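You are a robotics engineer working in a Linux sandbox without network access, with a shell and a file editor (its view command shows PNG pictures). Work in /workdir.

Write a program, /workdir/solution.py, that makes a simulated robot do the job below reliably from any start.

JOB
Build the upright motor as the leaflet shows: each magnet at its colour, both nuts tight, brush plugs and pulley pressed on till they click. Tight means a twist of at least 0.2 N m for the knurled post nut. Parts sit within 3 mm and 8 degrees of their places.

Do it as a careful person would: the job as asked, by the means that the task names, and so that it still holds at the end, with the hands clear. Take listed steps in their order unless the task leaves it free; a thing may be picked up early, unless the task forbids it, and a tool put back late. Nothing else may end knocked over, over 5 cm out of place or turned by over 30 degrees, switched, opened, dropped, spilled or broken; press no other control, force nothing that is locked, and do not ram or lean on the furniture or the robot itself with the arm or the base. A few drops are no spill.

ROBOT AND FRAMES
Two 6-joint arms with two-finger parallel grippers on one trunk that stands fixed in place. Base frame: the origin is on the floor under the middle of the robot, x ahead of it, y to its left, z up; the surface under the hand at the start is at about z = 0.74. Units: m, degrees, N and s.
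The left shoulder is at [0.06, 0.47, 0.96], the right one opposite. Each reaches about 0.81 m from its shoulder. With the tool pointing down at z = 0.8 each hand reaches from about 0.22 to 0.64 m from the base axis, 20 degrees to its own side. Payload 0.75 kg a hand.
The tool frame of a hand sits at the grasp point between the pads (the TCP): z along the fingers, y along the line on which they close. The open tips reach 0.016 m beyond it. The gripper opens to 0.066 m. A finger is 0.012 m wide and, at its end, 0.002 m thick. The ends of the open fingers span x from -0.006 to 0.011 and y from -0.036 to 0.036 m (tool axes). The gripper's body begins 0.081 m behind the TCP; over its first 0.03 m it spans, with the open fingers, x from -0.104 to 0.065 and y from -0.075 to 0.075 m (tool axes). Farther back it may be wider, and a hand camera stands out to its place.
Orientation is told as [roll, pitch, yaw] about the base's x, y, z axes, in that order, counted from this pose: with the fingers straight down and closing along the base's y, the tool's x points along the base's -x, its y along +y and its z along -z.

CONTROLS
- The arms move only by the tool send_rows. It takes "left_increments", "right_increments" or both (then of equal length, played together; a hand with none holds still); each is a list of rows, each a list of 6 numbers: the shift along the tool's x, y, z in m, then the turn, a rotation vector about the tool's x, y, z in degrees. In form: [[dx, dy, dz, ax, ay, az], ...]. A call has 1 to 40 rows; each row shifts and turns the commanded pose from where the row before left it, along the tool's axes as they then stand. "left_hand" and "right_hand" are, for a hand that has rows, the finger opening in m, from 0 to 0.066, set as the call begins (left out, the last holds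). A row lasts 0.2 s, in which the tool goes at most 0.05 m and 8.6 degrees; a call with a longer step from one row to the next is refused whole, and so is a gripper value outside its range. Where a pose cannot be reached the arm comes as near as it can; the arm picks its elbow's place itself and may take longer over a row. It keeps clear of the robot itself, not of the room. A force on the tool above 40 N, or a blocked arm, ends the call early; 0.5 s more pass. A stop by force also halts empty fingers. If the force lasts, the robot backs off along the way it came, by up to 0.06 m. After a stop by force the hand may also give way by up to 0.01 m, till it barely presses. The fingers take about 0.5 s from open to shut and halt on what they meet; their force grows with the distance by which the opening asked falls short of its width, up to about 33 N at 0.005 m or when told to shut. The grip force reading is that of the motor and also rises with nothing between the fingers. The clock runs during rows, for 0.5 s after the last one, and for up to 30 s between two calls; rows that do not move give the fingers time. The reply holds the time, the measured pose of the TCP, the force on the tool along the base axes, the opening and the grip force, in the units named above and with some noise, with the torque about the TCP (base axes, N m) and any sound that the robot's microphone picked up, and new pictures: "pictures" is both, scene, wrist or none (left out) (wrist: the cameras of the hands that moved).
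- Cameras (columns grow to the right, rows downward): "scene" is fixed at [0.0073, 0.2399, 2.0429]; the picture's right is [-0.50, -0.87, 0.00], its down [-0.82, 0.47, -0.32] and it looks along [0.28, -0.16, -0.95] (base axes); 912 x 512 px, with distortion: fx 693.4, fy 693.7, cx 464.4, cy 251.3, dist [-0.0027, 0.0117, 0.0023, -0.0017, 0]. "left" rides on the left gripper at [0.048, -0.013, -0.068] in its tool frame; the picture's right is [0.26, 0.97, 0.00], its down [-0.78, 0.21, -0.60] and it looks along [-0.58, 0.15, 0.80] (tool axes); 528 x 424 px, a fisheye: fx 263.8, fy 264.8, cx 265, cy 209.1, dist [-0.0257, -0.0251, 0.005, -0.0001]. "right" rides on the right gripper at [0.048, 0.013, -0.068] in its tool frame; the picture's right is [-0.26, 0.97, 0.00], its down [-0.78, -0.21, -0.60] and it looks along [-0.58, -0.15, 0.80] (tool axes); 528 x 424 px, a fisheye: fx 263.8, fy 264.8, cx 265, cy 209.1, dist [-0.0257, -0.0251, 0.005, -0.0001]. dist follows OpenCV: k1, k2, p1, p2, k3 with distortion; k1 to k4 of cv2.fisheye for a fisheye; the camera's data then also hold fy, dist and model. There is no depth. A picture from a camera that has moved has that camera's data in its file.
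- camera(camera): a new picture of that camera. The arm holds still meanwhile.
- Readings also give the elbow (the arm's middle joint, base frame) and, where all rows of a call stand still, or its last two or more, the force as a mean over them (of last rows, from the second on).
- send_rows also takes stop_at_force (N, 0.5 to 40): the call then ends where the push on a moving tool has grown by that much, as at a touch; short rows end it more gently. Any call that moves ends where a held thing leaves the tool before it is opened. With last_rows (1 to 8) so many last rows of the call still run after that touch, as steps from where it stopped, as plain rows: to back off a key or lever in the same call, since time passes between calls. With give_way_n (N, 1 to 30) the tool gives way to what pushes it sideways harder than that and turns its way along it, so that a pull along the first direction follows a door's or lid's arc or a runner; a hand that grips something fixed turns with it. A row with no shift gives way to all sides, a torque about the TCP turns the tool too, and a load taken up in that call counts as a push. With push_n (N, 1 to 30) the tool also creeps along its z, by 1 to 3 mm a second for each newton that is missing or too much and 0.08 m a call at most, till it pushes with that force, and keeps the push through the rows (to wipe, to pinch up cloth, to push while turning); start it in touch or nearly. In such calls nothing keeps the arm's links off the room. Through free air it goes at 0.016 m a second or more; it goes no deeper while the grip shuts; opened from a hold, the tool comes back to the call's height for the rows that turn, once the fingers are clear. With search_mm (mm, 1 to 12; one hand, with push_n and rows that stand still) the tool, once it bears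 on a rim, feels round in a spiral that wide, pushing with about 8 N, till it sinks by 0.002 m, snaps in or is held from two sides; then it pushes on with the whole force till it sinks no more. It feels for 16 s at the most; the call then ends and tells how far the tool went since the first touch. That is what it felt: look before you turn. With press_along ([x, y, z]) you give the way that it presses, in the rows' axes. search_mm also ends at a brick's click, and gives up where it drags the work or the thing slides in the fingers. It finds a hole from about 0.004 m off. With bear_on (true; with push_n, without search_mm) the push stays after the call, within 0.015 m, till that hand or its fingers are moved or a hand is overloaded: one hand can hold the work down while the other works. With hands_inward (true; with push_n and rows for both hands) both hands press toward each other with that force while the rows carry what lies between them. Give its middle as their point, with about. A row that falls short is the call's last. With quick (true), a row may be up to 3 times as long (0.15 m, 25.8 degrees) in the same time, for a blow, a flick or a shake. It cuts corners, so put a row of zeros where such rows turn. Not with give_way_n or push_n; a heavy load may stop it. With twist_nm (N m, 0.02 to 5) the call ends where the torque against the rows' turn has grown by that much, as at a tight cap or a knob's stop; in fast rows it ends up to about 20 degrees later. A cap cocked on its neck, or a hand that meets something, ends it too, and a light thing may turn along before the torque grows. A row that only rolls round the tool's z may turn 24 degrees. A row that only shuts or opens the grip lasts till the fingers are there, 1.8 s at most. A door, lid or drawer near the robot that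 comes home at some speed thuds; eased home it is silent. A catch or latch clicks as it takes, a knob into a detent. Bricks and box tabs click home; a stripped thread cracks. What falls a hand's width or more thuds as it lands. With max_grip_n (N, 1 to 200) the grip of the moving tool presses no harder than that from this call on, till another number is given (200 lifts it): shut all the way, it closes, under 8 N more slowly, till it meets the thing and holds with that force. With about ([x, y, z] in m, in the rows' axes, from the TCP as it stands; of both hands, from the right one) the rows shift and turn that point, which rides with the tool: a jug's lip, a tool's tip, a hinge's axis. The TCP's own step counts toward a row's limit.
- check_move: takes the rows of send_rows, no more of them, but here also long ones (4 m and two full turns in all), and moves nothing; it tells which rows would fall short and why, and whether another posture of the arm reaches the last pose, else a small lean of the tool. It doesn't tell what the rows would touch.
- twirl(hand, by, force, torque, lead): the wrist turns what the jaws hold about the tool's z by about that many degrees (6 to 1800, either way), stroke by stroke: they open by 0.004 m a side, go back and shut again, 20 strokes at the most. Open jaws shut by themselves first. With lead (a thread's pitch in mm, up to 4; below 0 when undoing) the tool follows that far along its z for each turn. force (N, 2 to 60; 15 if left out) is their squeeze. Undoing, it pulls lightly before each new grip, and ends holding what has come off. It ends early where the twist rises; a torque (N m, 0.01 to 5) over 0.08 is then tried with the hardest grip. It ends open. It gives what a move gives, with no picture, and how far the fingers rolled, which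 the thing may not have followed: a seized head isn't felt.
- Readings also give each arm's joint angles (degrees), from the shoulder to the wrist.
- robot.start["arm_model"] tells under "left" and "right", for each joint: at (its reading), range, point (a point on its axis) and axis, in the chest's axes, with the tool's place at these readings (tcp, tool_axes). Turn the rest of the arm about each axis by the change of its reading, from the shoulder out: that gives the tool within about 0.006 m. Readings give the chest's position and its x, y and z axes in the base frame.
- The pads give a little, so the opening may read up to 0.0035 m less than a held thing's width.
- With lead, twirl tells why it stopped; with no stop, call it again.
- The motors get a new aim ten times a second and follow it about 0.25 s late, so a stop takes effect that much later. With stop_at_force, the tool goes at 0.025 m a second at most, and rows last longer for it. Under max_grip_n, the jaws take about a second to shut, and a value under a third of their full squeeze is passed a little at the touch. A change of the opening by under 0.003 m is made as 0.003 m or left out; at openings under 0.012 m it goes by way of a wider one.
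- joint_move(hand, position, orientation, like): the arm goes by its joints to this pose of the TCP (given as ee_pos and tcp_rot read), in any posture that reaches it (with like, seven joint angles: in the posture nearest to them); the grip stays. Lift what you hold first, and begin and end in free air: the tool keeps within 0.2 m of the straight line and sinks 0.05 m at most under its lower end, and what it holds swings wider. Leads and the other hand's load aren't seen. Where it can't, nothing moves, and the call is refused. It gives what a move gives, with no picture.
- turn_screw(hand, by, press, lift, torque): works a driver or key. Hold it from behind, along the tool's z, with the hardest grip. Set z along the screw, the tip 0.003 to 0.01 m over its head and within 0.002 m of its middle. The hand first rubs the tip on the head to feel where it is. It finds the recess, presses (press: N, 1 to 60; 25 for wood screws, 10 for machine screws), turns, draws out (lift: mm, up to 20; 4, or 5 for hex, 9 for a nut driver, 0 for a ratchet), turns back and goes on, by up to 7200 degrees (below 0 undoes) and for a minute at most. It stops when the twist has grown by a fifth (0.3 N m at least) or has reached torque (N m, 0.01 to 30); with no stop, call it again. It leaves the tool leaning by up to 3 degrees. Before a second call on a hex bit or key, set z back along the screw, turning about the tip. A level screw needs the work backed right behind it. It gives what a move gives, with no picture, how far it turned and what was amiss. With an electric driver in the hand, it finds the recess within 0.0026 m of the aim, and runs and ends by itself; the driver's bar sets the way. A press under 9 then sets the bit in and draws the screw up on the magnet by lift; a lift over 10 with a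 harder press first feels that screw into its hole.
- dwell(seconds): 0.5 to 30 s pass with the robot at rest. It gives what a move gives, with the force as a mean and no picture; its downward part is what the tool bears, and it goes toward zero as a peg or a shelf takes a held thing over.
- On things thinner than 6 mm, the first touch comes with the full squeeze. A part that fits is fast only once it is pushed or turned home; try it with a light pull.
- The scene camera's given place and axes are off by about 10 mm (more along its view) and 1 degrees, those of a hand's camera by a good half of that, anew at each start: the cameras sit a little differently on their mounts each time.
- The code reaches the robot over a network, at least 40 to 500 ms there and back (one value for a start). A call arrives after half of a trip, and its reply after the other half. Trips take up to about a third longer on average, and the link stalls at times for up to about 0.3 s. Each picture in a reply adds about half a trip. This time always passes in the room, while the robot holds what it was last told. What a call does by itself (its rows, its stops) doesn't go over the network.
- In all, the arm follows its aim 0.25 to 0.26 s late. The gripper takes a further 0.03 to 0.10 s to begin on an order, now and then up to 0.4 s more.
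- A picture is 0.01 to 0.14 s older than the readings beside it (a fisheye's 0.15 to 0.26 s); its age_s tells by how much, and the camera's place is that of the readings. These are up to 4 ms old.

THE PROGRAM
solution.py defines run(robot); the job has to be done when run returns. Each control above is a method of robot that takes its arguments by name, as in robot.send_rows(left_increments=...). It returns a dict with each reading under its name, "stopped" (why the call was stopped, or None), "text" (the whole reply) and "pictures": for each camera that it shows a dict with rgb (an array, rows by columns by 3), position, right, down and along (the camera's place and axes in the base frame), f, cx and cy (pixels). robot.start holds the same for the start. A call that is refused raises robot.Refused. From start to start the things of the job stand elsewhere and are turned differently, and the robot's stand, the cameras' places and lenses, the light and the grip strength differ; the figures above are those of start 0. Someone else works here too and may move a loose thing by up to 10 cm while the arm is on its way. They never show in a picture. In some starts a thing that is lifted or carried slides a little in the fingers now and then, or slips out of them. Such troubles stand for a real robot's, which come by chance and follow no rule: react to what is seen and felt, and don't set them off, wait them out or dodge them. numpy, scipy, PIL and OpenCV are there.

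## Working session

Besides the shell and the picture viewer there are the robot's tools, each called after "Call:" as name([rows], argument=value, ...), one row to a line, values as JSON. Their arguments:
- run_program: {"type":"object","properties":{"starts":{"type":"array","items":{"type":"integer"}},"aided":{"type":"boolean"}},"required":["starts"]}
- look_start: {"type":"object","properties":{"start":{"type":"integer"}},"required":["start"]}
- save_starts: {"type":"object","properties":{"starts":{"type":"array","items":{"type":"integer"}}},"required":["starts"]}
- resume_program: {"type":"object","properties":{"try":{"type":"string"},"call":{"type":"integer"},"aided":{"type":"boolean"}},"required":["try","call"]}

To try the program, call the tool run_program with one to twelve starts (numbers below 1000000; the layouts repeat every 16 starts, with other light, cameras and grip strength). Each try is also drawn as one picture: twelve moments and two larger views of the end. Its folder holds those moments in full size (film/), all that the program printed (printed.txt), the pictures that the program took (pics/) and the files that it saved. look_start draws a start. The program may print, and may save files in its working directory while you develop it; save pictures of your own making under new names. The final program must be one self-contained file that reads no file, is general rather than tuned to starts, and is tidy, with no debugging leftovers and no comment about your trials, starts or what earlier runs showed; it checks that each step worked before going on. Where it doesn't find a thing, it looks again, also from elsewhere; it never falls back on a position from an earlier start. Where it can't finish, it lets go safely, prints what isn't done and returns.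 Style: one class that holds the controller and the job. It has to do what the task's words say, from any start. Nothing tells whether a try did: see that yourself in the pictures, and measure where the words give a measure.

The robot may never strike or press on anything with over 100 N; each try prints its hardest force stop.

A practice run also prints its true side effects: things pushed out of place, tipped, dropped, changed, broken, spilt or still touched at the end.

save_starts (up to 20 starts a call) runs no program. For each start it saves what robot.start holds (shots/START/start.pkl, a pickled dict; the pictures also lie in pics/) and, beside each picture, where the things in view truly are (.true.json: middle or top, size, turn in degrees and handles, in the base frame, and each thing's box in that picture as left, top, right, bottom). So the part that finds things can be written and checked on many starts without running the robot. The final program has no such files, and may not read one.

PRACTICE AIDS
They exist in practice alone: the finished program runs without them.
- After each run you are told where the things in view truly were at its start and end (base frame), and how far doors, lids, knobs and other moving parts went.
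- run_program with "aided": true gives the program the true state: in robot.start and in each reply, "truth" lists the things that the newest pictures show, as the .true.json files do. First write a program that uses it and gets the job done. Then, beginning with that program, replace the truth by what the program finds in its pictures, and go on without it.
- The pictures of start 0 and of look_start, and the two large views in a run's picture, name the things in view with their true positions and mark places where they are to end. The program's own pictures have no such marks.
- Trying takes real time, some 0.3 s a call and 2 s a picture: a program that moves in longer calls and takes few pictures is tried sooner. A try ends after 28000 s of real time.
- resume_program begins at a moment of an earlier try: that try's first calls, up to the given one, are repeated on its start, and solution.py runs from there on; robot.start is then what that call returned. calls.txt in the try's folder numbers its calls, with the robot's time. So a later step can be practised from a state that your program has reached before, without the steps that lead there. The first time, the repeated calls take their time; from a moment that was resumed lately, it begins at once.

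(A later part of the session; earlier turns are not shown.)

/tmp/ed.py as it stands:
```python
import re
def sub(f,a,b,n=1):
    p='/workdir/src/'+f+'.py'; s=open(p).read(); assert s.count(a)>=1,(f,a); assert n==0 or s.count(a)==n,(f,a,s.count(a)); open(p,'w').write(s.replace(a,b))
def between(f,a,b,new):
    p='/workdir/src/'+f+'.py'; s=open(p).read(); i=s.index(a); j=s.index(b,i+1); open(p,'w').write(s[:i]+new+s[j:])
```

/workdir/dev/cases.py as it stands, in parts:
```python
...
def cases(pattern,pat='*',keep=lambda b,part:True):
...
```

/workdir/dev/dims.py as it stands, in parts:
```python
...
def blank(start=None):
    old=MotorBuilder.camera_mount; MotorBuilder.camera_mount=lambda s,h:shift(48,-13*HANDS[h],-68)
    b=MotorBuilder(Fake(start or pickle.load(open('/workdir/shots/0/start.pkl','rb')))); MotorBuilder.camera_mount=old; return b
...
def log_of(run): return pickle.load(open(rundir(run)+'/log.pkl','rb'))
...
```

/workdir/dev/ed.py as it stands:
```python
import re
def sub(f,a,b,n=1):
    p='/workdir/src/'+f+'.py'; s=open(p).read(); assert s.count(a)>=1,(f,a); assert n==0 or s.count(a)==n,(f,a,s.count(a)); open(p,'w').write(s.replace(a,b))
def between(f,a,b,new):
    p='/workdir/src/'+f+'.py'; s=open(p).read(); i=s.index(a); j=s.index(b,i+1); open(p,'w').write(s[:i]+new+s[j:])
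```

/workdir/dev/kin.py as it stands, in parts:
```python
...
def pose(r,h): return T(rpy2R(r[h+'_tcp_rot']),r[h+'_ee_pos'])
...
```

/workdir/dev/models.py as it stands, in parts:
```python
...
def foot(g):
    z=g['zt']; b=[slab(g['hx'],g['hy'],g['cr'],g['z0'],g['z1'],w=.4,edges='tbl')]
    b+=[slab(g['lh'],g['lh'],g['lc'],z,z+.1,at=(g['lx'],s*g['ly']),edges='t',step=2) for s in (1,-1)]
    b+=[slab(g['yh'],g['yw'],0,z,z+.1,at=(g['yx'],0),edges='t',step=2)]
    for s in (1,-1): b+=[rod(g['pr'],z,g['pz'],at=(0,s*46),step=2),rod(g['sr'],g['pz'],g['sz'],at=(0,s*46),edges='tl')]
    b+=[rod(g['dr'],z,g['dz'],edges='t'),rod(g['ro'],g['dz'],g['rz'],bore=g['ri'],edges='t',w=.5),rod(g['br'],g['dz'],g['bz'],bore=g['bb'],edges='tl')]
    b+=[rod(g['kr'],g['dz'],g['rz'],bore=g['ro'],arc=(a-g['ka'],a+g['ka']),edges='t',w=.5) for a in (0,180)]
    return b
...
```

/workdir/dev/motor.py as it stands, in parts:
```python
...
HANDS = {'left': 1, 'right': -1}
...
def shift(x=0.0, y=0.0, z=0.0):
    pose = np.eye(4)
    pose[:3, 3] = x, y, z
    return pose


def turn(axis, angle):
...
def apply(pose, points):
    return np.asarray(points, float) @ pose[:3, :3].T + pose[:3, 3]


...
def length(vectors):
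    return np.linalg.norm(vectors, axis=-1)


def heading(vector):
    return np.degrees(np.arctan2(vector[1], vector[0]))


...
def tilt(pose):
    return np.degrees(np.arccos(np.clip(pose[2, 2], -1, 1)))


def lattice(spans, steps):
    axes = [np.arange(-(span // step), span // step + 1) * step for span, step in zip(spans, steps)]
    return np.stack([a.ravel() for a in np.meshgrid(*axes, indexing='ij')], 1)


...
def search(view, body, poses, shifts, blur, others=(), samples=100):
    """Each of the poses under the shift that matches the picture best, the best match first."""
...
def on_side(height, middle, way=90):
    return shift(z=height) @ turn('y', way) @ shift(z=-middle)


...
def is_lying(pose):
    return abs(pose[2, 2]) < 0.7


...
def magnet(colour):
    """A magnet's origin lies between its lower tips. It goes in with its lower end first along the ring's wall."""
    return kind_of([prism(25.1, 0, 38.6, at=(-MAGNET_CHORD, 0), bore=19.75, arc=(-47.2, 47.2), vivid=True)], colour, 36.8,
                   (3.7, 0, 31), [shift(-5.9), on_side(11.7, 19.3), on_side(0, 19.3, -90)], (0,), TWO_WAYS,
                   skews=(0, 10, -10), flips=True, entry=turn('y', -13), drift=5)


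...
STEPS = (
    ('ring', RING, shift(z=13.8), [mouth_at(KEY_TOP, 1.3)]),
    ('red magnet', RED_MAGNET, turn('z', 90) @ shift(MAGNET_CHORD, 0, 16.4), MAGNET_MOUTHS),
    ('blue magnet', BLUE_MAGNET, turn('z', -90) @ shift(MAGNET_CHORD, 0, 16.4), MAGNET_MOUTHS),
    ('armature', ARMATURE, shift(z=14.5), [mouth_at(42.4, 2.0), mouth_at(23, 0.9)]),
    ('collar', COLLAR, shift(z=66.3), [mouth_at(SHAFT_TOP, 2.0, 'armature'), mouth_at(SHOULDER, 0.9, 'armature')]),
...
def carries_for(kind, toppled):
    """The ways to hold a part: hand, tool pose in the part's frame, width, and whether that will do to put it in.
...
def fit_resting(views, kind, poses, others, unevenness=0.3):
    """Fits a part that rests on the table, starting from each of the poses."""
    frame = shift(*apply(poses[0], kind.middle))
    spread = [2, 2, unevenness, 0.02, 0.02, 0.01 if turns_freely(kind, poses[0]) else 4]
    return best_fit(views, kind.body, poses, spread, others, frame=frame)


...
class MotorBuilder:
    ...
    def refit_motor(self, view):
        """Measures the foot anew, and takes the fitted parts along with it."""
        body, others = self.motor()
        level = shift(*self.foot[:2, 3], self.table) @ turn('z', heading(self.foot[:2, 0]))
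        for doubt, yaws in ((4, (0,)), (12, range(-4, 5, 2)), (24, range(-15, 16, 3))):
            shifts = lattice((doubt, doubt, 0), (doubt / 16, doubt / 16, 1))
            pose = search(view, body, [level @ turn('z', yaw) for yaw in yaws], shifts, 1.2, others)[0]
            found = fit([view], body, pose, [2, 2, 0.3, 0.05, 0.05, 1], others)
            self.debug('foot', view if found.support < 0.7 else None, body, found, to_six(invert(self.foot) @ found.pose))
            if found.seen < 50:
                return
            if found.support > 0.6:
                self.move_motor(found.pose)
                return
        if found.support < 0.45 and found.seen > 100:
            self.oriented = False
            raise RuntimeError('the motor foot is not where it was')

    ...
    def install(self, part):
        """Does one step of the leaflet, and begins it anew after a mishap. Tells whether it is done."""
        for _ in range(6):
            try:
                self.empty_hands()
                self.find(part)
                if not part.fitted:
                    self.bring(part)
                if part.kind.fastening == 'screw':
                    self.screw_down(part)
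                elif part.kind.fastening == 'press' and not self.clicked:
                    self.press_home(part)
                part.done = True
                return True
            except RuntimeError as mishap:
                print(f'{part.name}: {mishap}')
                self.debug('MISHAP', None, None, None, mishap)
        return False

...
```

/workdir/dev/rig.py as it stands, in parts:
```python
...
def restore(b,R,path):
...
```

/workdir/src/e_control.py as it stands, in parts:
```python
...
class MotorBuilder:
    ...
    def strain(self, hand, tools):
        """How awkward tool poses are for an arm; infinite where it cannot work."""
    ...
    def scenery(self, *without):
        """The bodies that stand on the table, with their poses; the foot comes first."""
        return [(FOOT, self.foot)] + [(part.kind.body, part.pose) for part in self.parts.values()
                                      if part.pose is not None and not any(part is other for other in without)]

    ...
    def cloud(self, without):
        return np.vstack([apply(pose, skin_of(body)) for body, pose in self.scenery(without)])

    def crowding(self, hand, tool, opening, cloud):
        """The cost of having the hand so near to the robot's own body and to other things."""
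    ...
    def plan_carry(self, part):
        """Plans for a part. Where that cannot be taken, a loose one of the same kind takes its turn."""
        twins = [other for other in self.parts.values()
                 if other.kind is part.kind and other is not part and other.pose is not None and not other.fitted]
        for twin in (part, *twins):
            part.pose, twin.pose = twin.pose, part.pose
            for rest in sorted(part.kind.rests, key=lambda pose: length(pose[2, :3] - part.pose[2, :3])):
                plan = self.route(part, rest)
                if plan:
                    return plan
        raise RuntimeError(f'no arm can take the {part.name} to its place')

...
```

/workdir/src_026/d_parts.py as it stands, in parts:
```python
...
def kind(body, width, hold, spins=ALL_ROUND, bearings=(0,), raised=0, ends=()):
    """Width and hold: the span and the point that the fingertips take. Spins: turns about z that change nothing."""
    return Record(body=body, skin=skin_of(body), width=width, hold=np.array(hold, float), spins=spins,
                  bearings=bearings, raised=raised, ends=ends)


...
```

View /workdir/v/a.png

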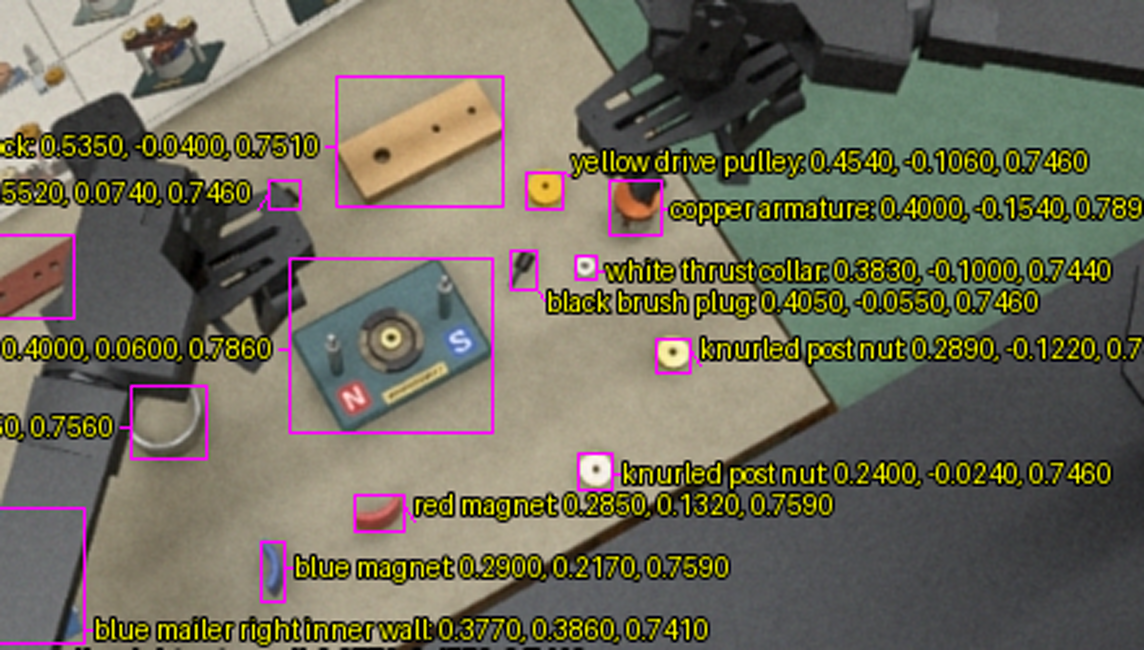

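```bash
cd /workdir && W=110 dev/g 039_start6 172 200 "spotted.*magnet|rest" | head -6; cat > /tmp/m.py <<'E'
import cv2,glob,numpy as np
fs=['039_start0/dbg/0119_rest.jpg','039_start5/dbg/0118_rest.jpg',sorted(f for f in glob.glob('/workdir/runs/039_start6/dbg/02*_rest.jpg'))[0][14:],'039_start3/dbg/0121_rest.jpg']
cv2.imwrite('/workdir/v/a.png',np.hstack([cv2.resize(cv2.imread('/workdir/runs/'+f),(340,340)) for f in fs]))
E
./py /tmp/m.py; sed -n 140,241p src/c_vision.py | sed -n '/def edge_plan/,/def spot_motor/p;/def tint/,$p' | head -75
```

```text
172 spotted sup 0.22 n 287 blue magnet 0.13 [-12.19 184.45 18.64] 0.0
172 spotted sup 0.60 n 319 blue magnet 0.41 [-15.85 170.83 5.42] 90.0
def edge_plan(views, corner, size, height):
    """The pictures' edges laid onto a level plane and averaged, as complex numbers with twice their direction."""
    total, count = 0, 0.3
    for view in views:
        image, seen = table_map(view, corner, size, CELL, height)
        slopes = cv2.Sobel(image, cv2.CV_32F, 0, 1, scale=1 / 8) + 1j * cv2.Sobel(image, cv2.CV_32F, 1, 0, scale=1 / 8)
        edges, eye = (slopes ** 2).sum(-1), view.camera[:3, 3] - [*corner, height]
        squares = np.add.outer(*((CELL * np.arange(size[i]) - eye[i]) ** 2 for i in (0, 1))) + eye[2] ** 2
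        weight = (seen * (250 ** 2 / squares) ** 2).astype(np.float32)
        total, count = total + weight * edges / (np.abs(edges) + 0.1 ** 2), count + weight
    return np.pad(total / count, MARGIN)


def match_on_plan(plan_at, body, pose):
    """How well a body's edges, seen from above, match the plans when it is shifted to each of their cells."""
    eye = apply(invert(pose), [0, 0, 1e4])
    edges = outline(body, eye)
    edges = edges[~hidden(body, edges[:, :3], eye)]
    ways = edges[:, 3:6] @ pose[:2, :3].T @ [1, 1j]
    level = np.flatnonzero(np.abs(ways) > 0.7)
    level, total = level[::len(level) // 60 + 1], 0
    for (x, y, z), way in zip(apply(pose, edges[level, :3]), ways[level]):
        plan, (i, j) = plan_at(2 * round(z / 2)), np.round([x / CELL, y / CELL]).astype(int) + MARGIN
        total = total - (plan[i:i - 2 * MARGIN, j:j - 2 * MARGIN] * np.complex64(way.conjugate() ** 2)).real
    return total / len(level)


def tint(view, body, pose, others=()):
def tint(view, body, pose, others=()):
    """A body's colour against the table around it, in logs; None where too little of it is in sight."""
    """A body's colour against the table around it, in logs; None where too little of it is in sight."""
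    skin, eye = skin_of(body), apply(invert(pose), view.camera[:3, 3])
    skin, eye = skin_of(body), apply(invert(pose), view.camera[:3, 3])
    middle = skin.mean(0)
    middle = skin.mean(0)
    points = apply(pose, skin + (middle - skin) / length(middle - skin)[:, None] * 0.9)
    points = apply(pose, skin + (middle - skin) / length(middle - skin)[:, None] * 0.9)
    points = points[in_sight(view, points, others) & ~hidden(body, skin, eye)]
    points = points[in_sight(view, points, others) & ~hidden(body, skin, eye)]
    around = apply(pose, middle) * [1, 1, 0] + lattice((100, 100, 0), (10, 10, 1)) + [0, 0, apply(pose, skin)[:, 2].min()]
    around = apply(pose, middle) * [1, 1, 0] + lattice((100, 100, 0), (10, 10, 1)) + [0, 0, apply(pose, skin)[:, 2].min()]
    around = around[in_sight(view, around, others)]
    around = around[in_sight(view, around, others)]
    if min(len(points), len(around)) > 12:
    if min(len(points), len(around)) > 12:
        return np.subtract(*(np.median(np.log(colours_at(view, project(view, p)) + 6), 0) for p in (points, around)))
        return np.subtract(*(np.median(np.log(colours_at(view, project(view, p)) + 6), 0) for p in (points, around)))
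    return None
    return None




def foot_pattern(yaw, cell):
def foot_pattern(yaw, cell):
    """The foot from above, in log colours against the table."""
    """The foot from above, in log colours against the table."""
    span = int(84 / cell)
    span = int(84 / cell)
    x, y, _ = np.moveaxis(apply(turn('z', -yaw), cell * lattice((span, span, 0), (1, 1, 1))), -1, 0)
    x, y, _ = np.moveaxis(apply(turn('z', -yaw), cell * lattice((span, span, 0), (1, 1, 1))), -1, 0)
    pattern = np.ones((len(x), 3))
    pattern = np.ones((len(x), 3))
    pattern[(abs(x) < 45) & (abs(y) < 65)] = 0.4, 0.63, 0.77
    pattern[(abs(x) < 45) & (abs(y) < 65)] = 0.4, 0.63, 0.77
    pattern[np.hypot(x, y) < 25] = 0.35
    pattern[np.hypot(x, y) < 25] = 0.35
    pattern[np.hypot(x + 25, y - 45) < 12] = 1.1, 0.42, 0.5
    pattern[np.hypot(x + 25, y - 45) < 12] = 1.1, 0.42, 0.5
    pattern[np.hypot(x + 25, y + 45) < 12] = 0.35, 0.55, 1.3
    pattern[np.hypot(x + 25, y + 45) < 12] = 0.35, 0.55, 1.3
    pattern[(abs(x + 37) < 5) & (abs(y) < 26)] = 0.95, 0.85, 0.5
    pattern[(abs(x + 37) < 5) & (abs(y) < 26)] = 0.95, 0.85, 0.5
    return np.log(pattern).reshape(2 * span + 1, 2 * span + 1, 3)
    return np.log(pattern).reshape(2 * span + 1, 2 * span + 1, 3)
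```

View /workdir/v/a.png

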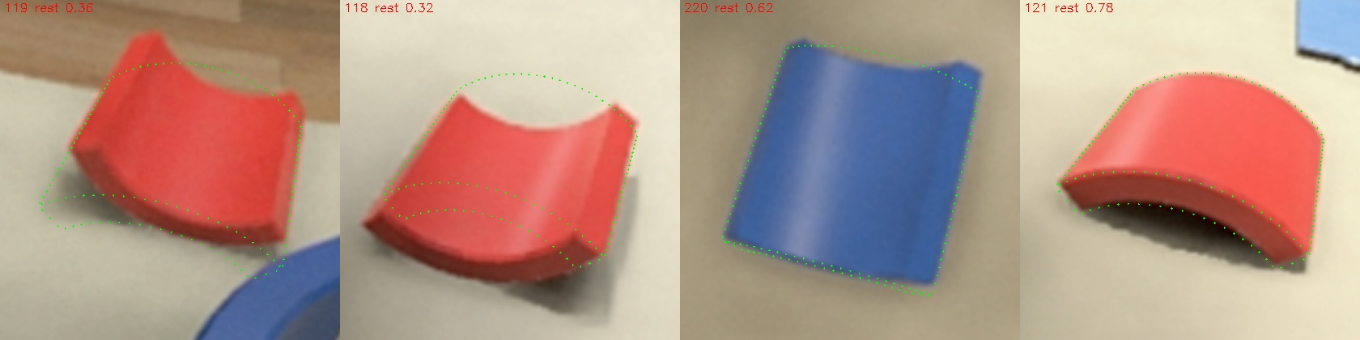

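```bash
cd /workdir && cat > /tmp/t.py <<'E'
from cases import *
seen=collections=0
for c in cases('confirm_*magnet','039_start0,039_start5,039_start6',keep=lambda b,p:is_lying(p.pose)):
    b,p=c.b,c.part; mid=apply(p.pose,p.kind.middle); ax=heading(p.pose[:2,2]); res=[]
    for roll in range(-24,25,4):
        rest=shift(z=25.1)@turn('x',roll)@shift(z=-13.4)@turn('y',90)@shift(z=-19.3)
        poses=[shift(mid[0],mid[1],b.table)@turn('z',ax+d)@shift(y=-25.1*np.radians(roll))@rest for d in range(-12,13,3)]
        poses=search(c.view,p.kind.body,poses,lattice((14,14,0),(1,1,1)),1.2,b.scenery(p))
        f=fit_resting([c.view],p.kind,poses[:2],b.scenery(p),1.0); res.append((round(f.support,2),roll,round(f.pose[2,3]-poses[0][2,3],1)))
    print(c.run,c.n,sorted(res)[::-1][:4])
E
./py /tmp/t.py 2>&1 | sed 's/np.float64//g'
```

```text
039_start0 119 [((0.77), -12, (-0.1)), ((0.63), -8, (0.0)), ((0.59), -16, (0.5)), ((0.44), -4, (0.3))]
039_start0 131 [((0.67), -12, (0.2)), ((0.52), -8, (0.4)), ((0.52), -16, (0.3)), ((0.42), -24, (-0.4))]
039_start0 144 [((0.68), -12, (0.3)), ((0.55), -16, (0.4)), ((0.54), -8, (0.4)), ((0.42), -24, (-0.2))]
039_start0 157 [((0.64), -12, (0.3)), ((0.51), -8, (0.6)), ((0.51), -16, (0.3)), ((0.42), -24, (-0.2))]
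039_start0 170 [((0.71), -12, (0.2)), ((0.56), -16, (0.3)), ((0.55), -8, (0.3)), ((0.41), -24, (-0.2))]
039_start5 118 [((0.72), 12, (-0.9)), ((0.63), 8, (-0.9)), ((0.55), 16, (1.0)), ((0.49), 4, (-1.2))]
039_start5 131 [((0.73), 12, (-0.9)), ((0.57), 8, (-0.8)), ((0.55), 16, (1.1)), ((0.45), 4, (0.1))]
039_start6 220 [((0.67), -12, (-0.2)), ((0.61), -8, (-1.1)), ((0.6), -16, (1.1)), ((0.5), -4, (-1.3))]
039_start6 223 [((0.57), -12, (-0.4)), ((0.55), -8, (-1.7)), ((0.54), -16, (1.6)), ((0.41), 0, (2.2))]
039_start6 280 [((0.68), 12, (-1.4)), ((0.6), 16, (1.5)), ((0.6), 8, (-2.2)), ((0.48), 4, (-2.1))]
039_start6 337 [((0.68), 12, (-1.2)), ((0.61), 16, (1.7)), ((0.6), 8, (-2.1)), ((0.47), 4, (-2.0))]
039_start6 394 [((0.69), 12, (-1.3)), ((0.63), 16, (1.7)), ((0.61), 8, (-2.1)), ((0.47), 4, (-2.0))]
039_start6 451 [((0.67), 12, (-1.3)), ((0.63), 16, (1.6)), ((0.6), 8, (-2.1)), ((0.47), 4, (-2.1))]
```

```bash
cd /workdir && cat > /tmp/e.py <<'E'
from ed import *
sub('d_parts','''(3.7, 0, 31), [shift(-5.9), on_side(11.7, 19.3), on_side(0, 19.3, -90)], (0,), TWO_WAYS,''','''(3.7, 0, 31), [shift(-5.9), on_its_back, on_side(0, 19.3, -90)], (0,), TWO_WAYS,''')
sub('d_parts','''along the ring's wall."""
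''','''along the ring's wall."""
    on_its_back = shift(0, -4, 25.1) @ turn('x', 12) @ on_side(-MAGNET_CHORD, 19.3)
''')
E
./py /tmp/e.py && ./build; W=120 dev/g 039_start5 141 400 "spotted|MISHAP" | grep -v "nut\|plug\|pulley\|collar\|bridge\|block" | tail -22 | cut -c1-100; ls runs/039_start5/ck*
```

```text
188 spotted sup 0.82 n 326 red magnet -0.14 [-140.13 188.8 19.37] 0.0
188 spotted sup 0.82 n 326 blue magnet 0.73 [-140.13 188.8 19.37] 0.0
188 spotted sup 0.49 n 314 red magnet 0.37 [-64.2 181.16 5.9] 90.0
188 MISHAP the red magnet is nowhere to be seen
235 spotted sup 0.77 n 923 armature 0.76 [69.62 116.06 47.89] 0.0
235 spotted sup 0.23 n 295 red magnet 0.12 [-206.22 -144.83 19.27] 0.0
235 spotted sup 0.83 n 283 blue magnet 0.79 [-140.19 188.9 19.39] 0.0
235 spotted sup 0.50 n 440 red magnet 0.36 [-65.05 180.42 5.71] 90.0
235 MISHAP the red magnet is nowhere to be seen
282 spotted sup 0.79 n 929 armature 0.78 [69.57 116.19 48.11] 0.0
282 spotted sup 0.84 n 315 red magnet 0.01 [-140.31 188.65 19.68] 0.0
282 spotted sup 0.84 n 315 blue magnet 0.79 [-140.31 188.65 19.68] 0.0
282 spotted sup 0.49 n 175 red magnet 0.37 [-218.19 -252.88 6.14] 90.0
282 MISHAP the red magnet is nowhere to be seen
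282 MISHAP no arm can take the blue magnet to its place
282 MISHAP no arm can take the blue magnet to its place
282 MISHAP no arm can take the blue magnet to its place
282 MISHAP no arm can take the blue magnet to its place
282 MISHAP no arm can take the blue magnet to its place
282 MISHAP no arm can take the blue magnet to its place
296 MISHAP the armature is not between the fingers any more
305 spotted sup 0.76 n 870 armature 0.75 [57.98 122.84 47.93] 0.0
runs/039_start5/ck_0046.pkl
runs/039_start5/ck_0060.pkl
runs/039_start5/ck_0069.pkl
runs/039_start5/ck_0093.pkl
runs/039_start5/ck_0106.pkl
runs/039_start5/ck_0115.pkl
runs/039_start5/ck_0118.pkl
runs/039_start5/ck_0128.pkl
runs/039_start5/ck_0131.pkl
runs/039_start5/ck_0188.pkl
runs/039_start5/ck_0235.pkl
runs/039_start5/ck_0282.pkl
runs/039_start5/ck_0296.pkl
runs/039_start5/ck_0305.pkl
runs/039_start5/ck_0329.pkl
```

```bash
cd /workdir && cat > /tmp/t.py <<'E'
from dims import *
b=blank(); restore(b,b.robot,'/workdir/runs/039_start5/ck_0282.pkl')
for n,k,seat,mouths in STEPS: b.parts[n].seat,b.parts[n].mouths=seat,mouths
for n,p in b.parts.items(): print(n,p.fitted,None if p.pose is None else (p.pose[:3,3].round(1),round(heading(p.pose[:2,0])),round(tilt(p.pose))))
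print(b.foot[:3,3],b.table,[a.offsets for a in b.arms.values()])
p=b.parts['blue magnet']; cloud=b.cloud(p)
for name,pose in (('start',p.pose),('seat',shift(z=3)@b.foot@p.seat@p.kind.entry)):
    rows=sorted((float(b.strain(c.hand,pose@c.grip)),c.hand,b.crowding(c.hand,pose@c.grip,42,cloud)) for c in carries_for(p.kind,False) if c.exact)
    print(name,[(round(a,1),h,round(float(c),1)) for a,h,c in rows[:8]])
E
./py /tmp/t.py
```

```text
ring True (array([453.1,  66. , 754.6]), 1, 3)
red magnet False None
blue magnet False (array([310.7, 247.4, 739.3]), 80, 0)
armature False (array([522.3, 182.9, 738. ]), 0, 0)
collar False (array([398.9, -93.3, 738.9]), 0, 0)
bridge False (array([489.4, 285.2, 738.5]), 52, 0)
left nut False (array([314.8, -57.7, 739. ]), 0, 0)
right nut False (array([498.4, -54.4, 738.8]), 0, 0)
left plug False (array([ 506.8, -145.8,  745. ]), -167, 90)
right plug False (array([ 487. , -113.6,  745.1]), 170, 90)
pulley False (array([ 409.5, -141.6,  739. ]), 0, 0)
parts block False (array([589.8, -32.4, 738.3]), 1, 0)
[453.81  66.11 738.92] 738.9242910652918 [array([ 0.24,  0.07,  0.27,  1.73, -0.2 ,  1.17]), array([ 0.48,  0.29, -0.47,  0.41, -2.4 ,  2.1 ])]
start [(0.2, 'left', 0.0), (0.2, 'left', 0.0), (0.2, 'left', 0.0), (0.4, 'left', 0.0), (0.5, 'left', 0.0), (0.6, 'left', 0.0), (0.8, 'left', 0.0), (0.8, 'left', 0.0)]
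seat [(0.2, 'left', inf), (0.4, 'left', inf), (0.6, 'left', inf), (0.6, 'left', inf), (0.9, 'left', inf), (1.1, 'left', inf), (1.2, 'left', inf), (1.3, 'left', inf)]
```

```bash
cd /workdir && cat > /tmp/e.py <<'E'
from ed import *
sub('g_handling',"                part.done = True\n","                part.done, part.pose = True, self.foot @ part.seat\n")
sub('e_control','''        raise RuntimeError(f'no arm can take the {part.name} to its place')''','''        self.oriented = False
        raise RuntimeError(f'no arm can take the {part.name} to its place')''')
E
./py /tmp/e.py && ./build; cat > dev/moves.py <<'E'
"""things that moved while no hand held them and no hand was low"""
from dims import *
for run in sorted(glob.glob('/workdir/runs/0[2-9]*')):
    name=run.split('/')[-1]
    if name<sys.argv[1] or name[:3]=='039' or not os.path.exists(run+'/log.pkl'): continue
    L=log_of(name); prev=None; ev={}
    for n,l in enumerate(L):
        r=l['r']; T=[t for t in r.get('truth',[]) if 'centre' in t and 'size' in t and not any(k in t['name'] for k in('mailer','panel'))]
        if not T: continue
        now=[(t['name'],np.array(t['centre'])*1e3,t['yaw']) for t in T]
        if prev:
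            for nm,c,yaw in now:
                old=[(length(c-p),p,y) for k,p,y in prev if k==nm]
                if old and sum(k==nm for k,_,_ in now)==len(old):
                    d,p,y=min(old,key=lambda o:o[0])
                    if 8<d<110 and abs(c[2]-p[2])<2 and c[2]<792 and min(length(np.array(r[h+'_ee_pos'])*1e3-c) for h in HANDS)>55:
                        e=ev.setdefault(nm,[n,p,y]); ev[nm]=e[:3]+[n,c,yaw]
        prev=now
    for nm,(n0,p,y,n1,c,yaw) in ev.items(): print(name,nm[-12:],n0,n1,p[:2].round(),y,'->',c[:2].round(),yaw,'d %.0f'%length(c-p),'shoulder %.0f'%min(length(c[:2]-[60,s*470]) for s in(1,-1)),flush=True)
E
./py dev/moves.py 028
```

```text
028_start19 led post nut 506 507 [337. -56.] -14.0 -> [431. -33.] -10.0 d 97 shoulder 573
030_start10 k brush plug 474 474 [ 309. -112.] 71.0 -> [ 290. -166.] -109.0 d 57 shoulder 381
031_start0 el yoke ring 378 378 [392.  66.] 130.0 -> [377.   9.] -109.0 d 59 shoulder 559
031_start0 red magnet 378 378 [391.  84.] 88.0 -> [361.   0.] -149.0 d 89 shoulder 558
031_start0 blue magnet 378 378 [392.  48.] -89.0 -> [392.  19.] 32.0 d 29 shoulder 560
031_start0 k brush plug 378 378 [405. -55.] 123.0 -> [432. -55.] -173.0 d 27 shoulder 557
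031_start0 motor foot 378 378 [391.  66.] -90.0 -> [377.  10.] 31.0 d 58 shoulder 559
035_start61 aring bridge 197 197 [636. 235.] -106.0 -> [644. 231.] -112.0 d 9 shoulder 631
037_start13 aring bridge 54 75 [648. 230.] -115.0 -> [686. 211.] -117.0 d 42 shoulder 677
038_start23 led post nut 329 329 [ 285. -248.] 156.0 -> [ 244. -323.] 154.0 d 85 shoulder 236
038_start46 aring bridge 234 235 [553.  91.] 136.0 -> [569. 164.] 135.0 d 75 shoulder 594
038_start60 aring bridge 233 233 [577.  57.] -115.0 -> [588.  53.] -119.0 d 12 shoulder 673
038_start60 k brush plug 465 465 [ 540. -253.] -159.0 -> [ 491. -271.] 111.0 d 52 shoulder 475
038_start77 hrust collar 163 164 [434.   6.] -47.0 -> [348.  25.] -50.0 d 88 shoulder 530
```

```bash
cd /workdir && ls && wc -l src/*.py dev/*.py
```

```text
build
dev
pics
py
runs
shots
show
solution.py
src
src_026
src_038
start0
v
   104 src/a_geometry.py
   190 src/b_shapes.py
   241 src/c_vision.py
   174 src/d_parts.py
   409 src/e_control.py
   252 src/f_seeing.py
   341 src/g_handling.py
    11 dev/asm.py
    20 dev/bot.py
    16 dev/cal.py
    14 dev/cal2.py
     7 dev/calls.py
    27 dev/cases.py
    53 dev/dims.py
    27 dev/drops.py
     5 dev/ed.py
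    10 dev/errs.py
    42 dev/fake.py
    28 dev/farpicks.py
    14 dev/feet.py
    16 dev/feet2.py
  1671 dev/final.py
    10 dev/gaps.py
    37 dev/geofit.py
    24 dev/held.py
    66 dev/kin.py
    28 dev/layouts.py
     7 dev/mag.py
     8 dev/mag2.py
    10 dev/models.py
    31 dev/mont.py
  1711 dev/motor.py
  1551 dev/motor028.py
  1570 dev/motor030.py
  1593 dev/motor031.py
    19 dev/moves.py
    18 dev/nuts.py
    18 dev/pecks.py
     6 dev/pic.py
    18 dev/plans.py
    18 dev/plot.py
    20 dev/plugs.py
    28 dev/randplans.py
    10 dev/replay.py
     9 dev/respot.py
   108 dev/rig.py
    58 dev/sol_026.py
     7 dev/strip.py
    21 dev/surv.py
     7 dev/tr.py
     9 dev/track.py
    19 dev/upto.py
   183 dev/vis.py
    17 dev/wrapper.py
 10911 total
```

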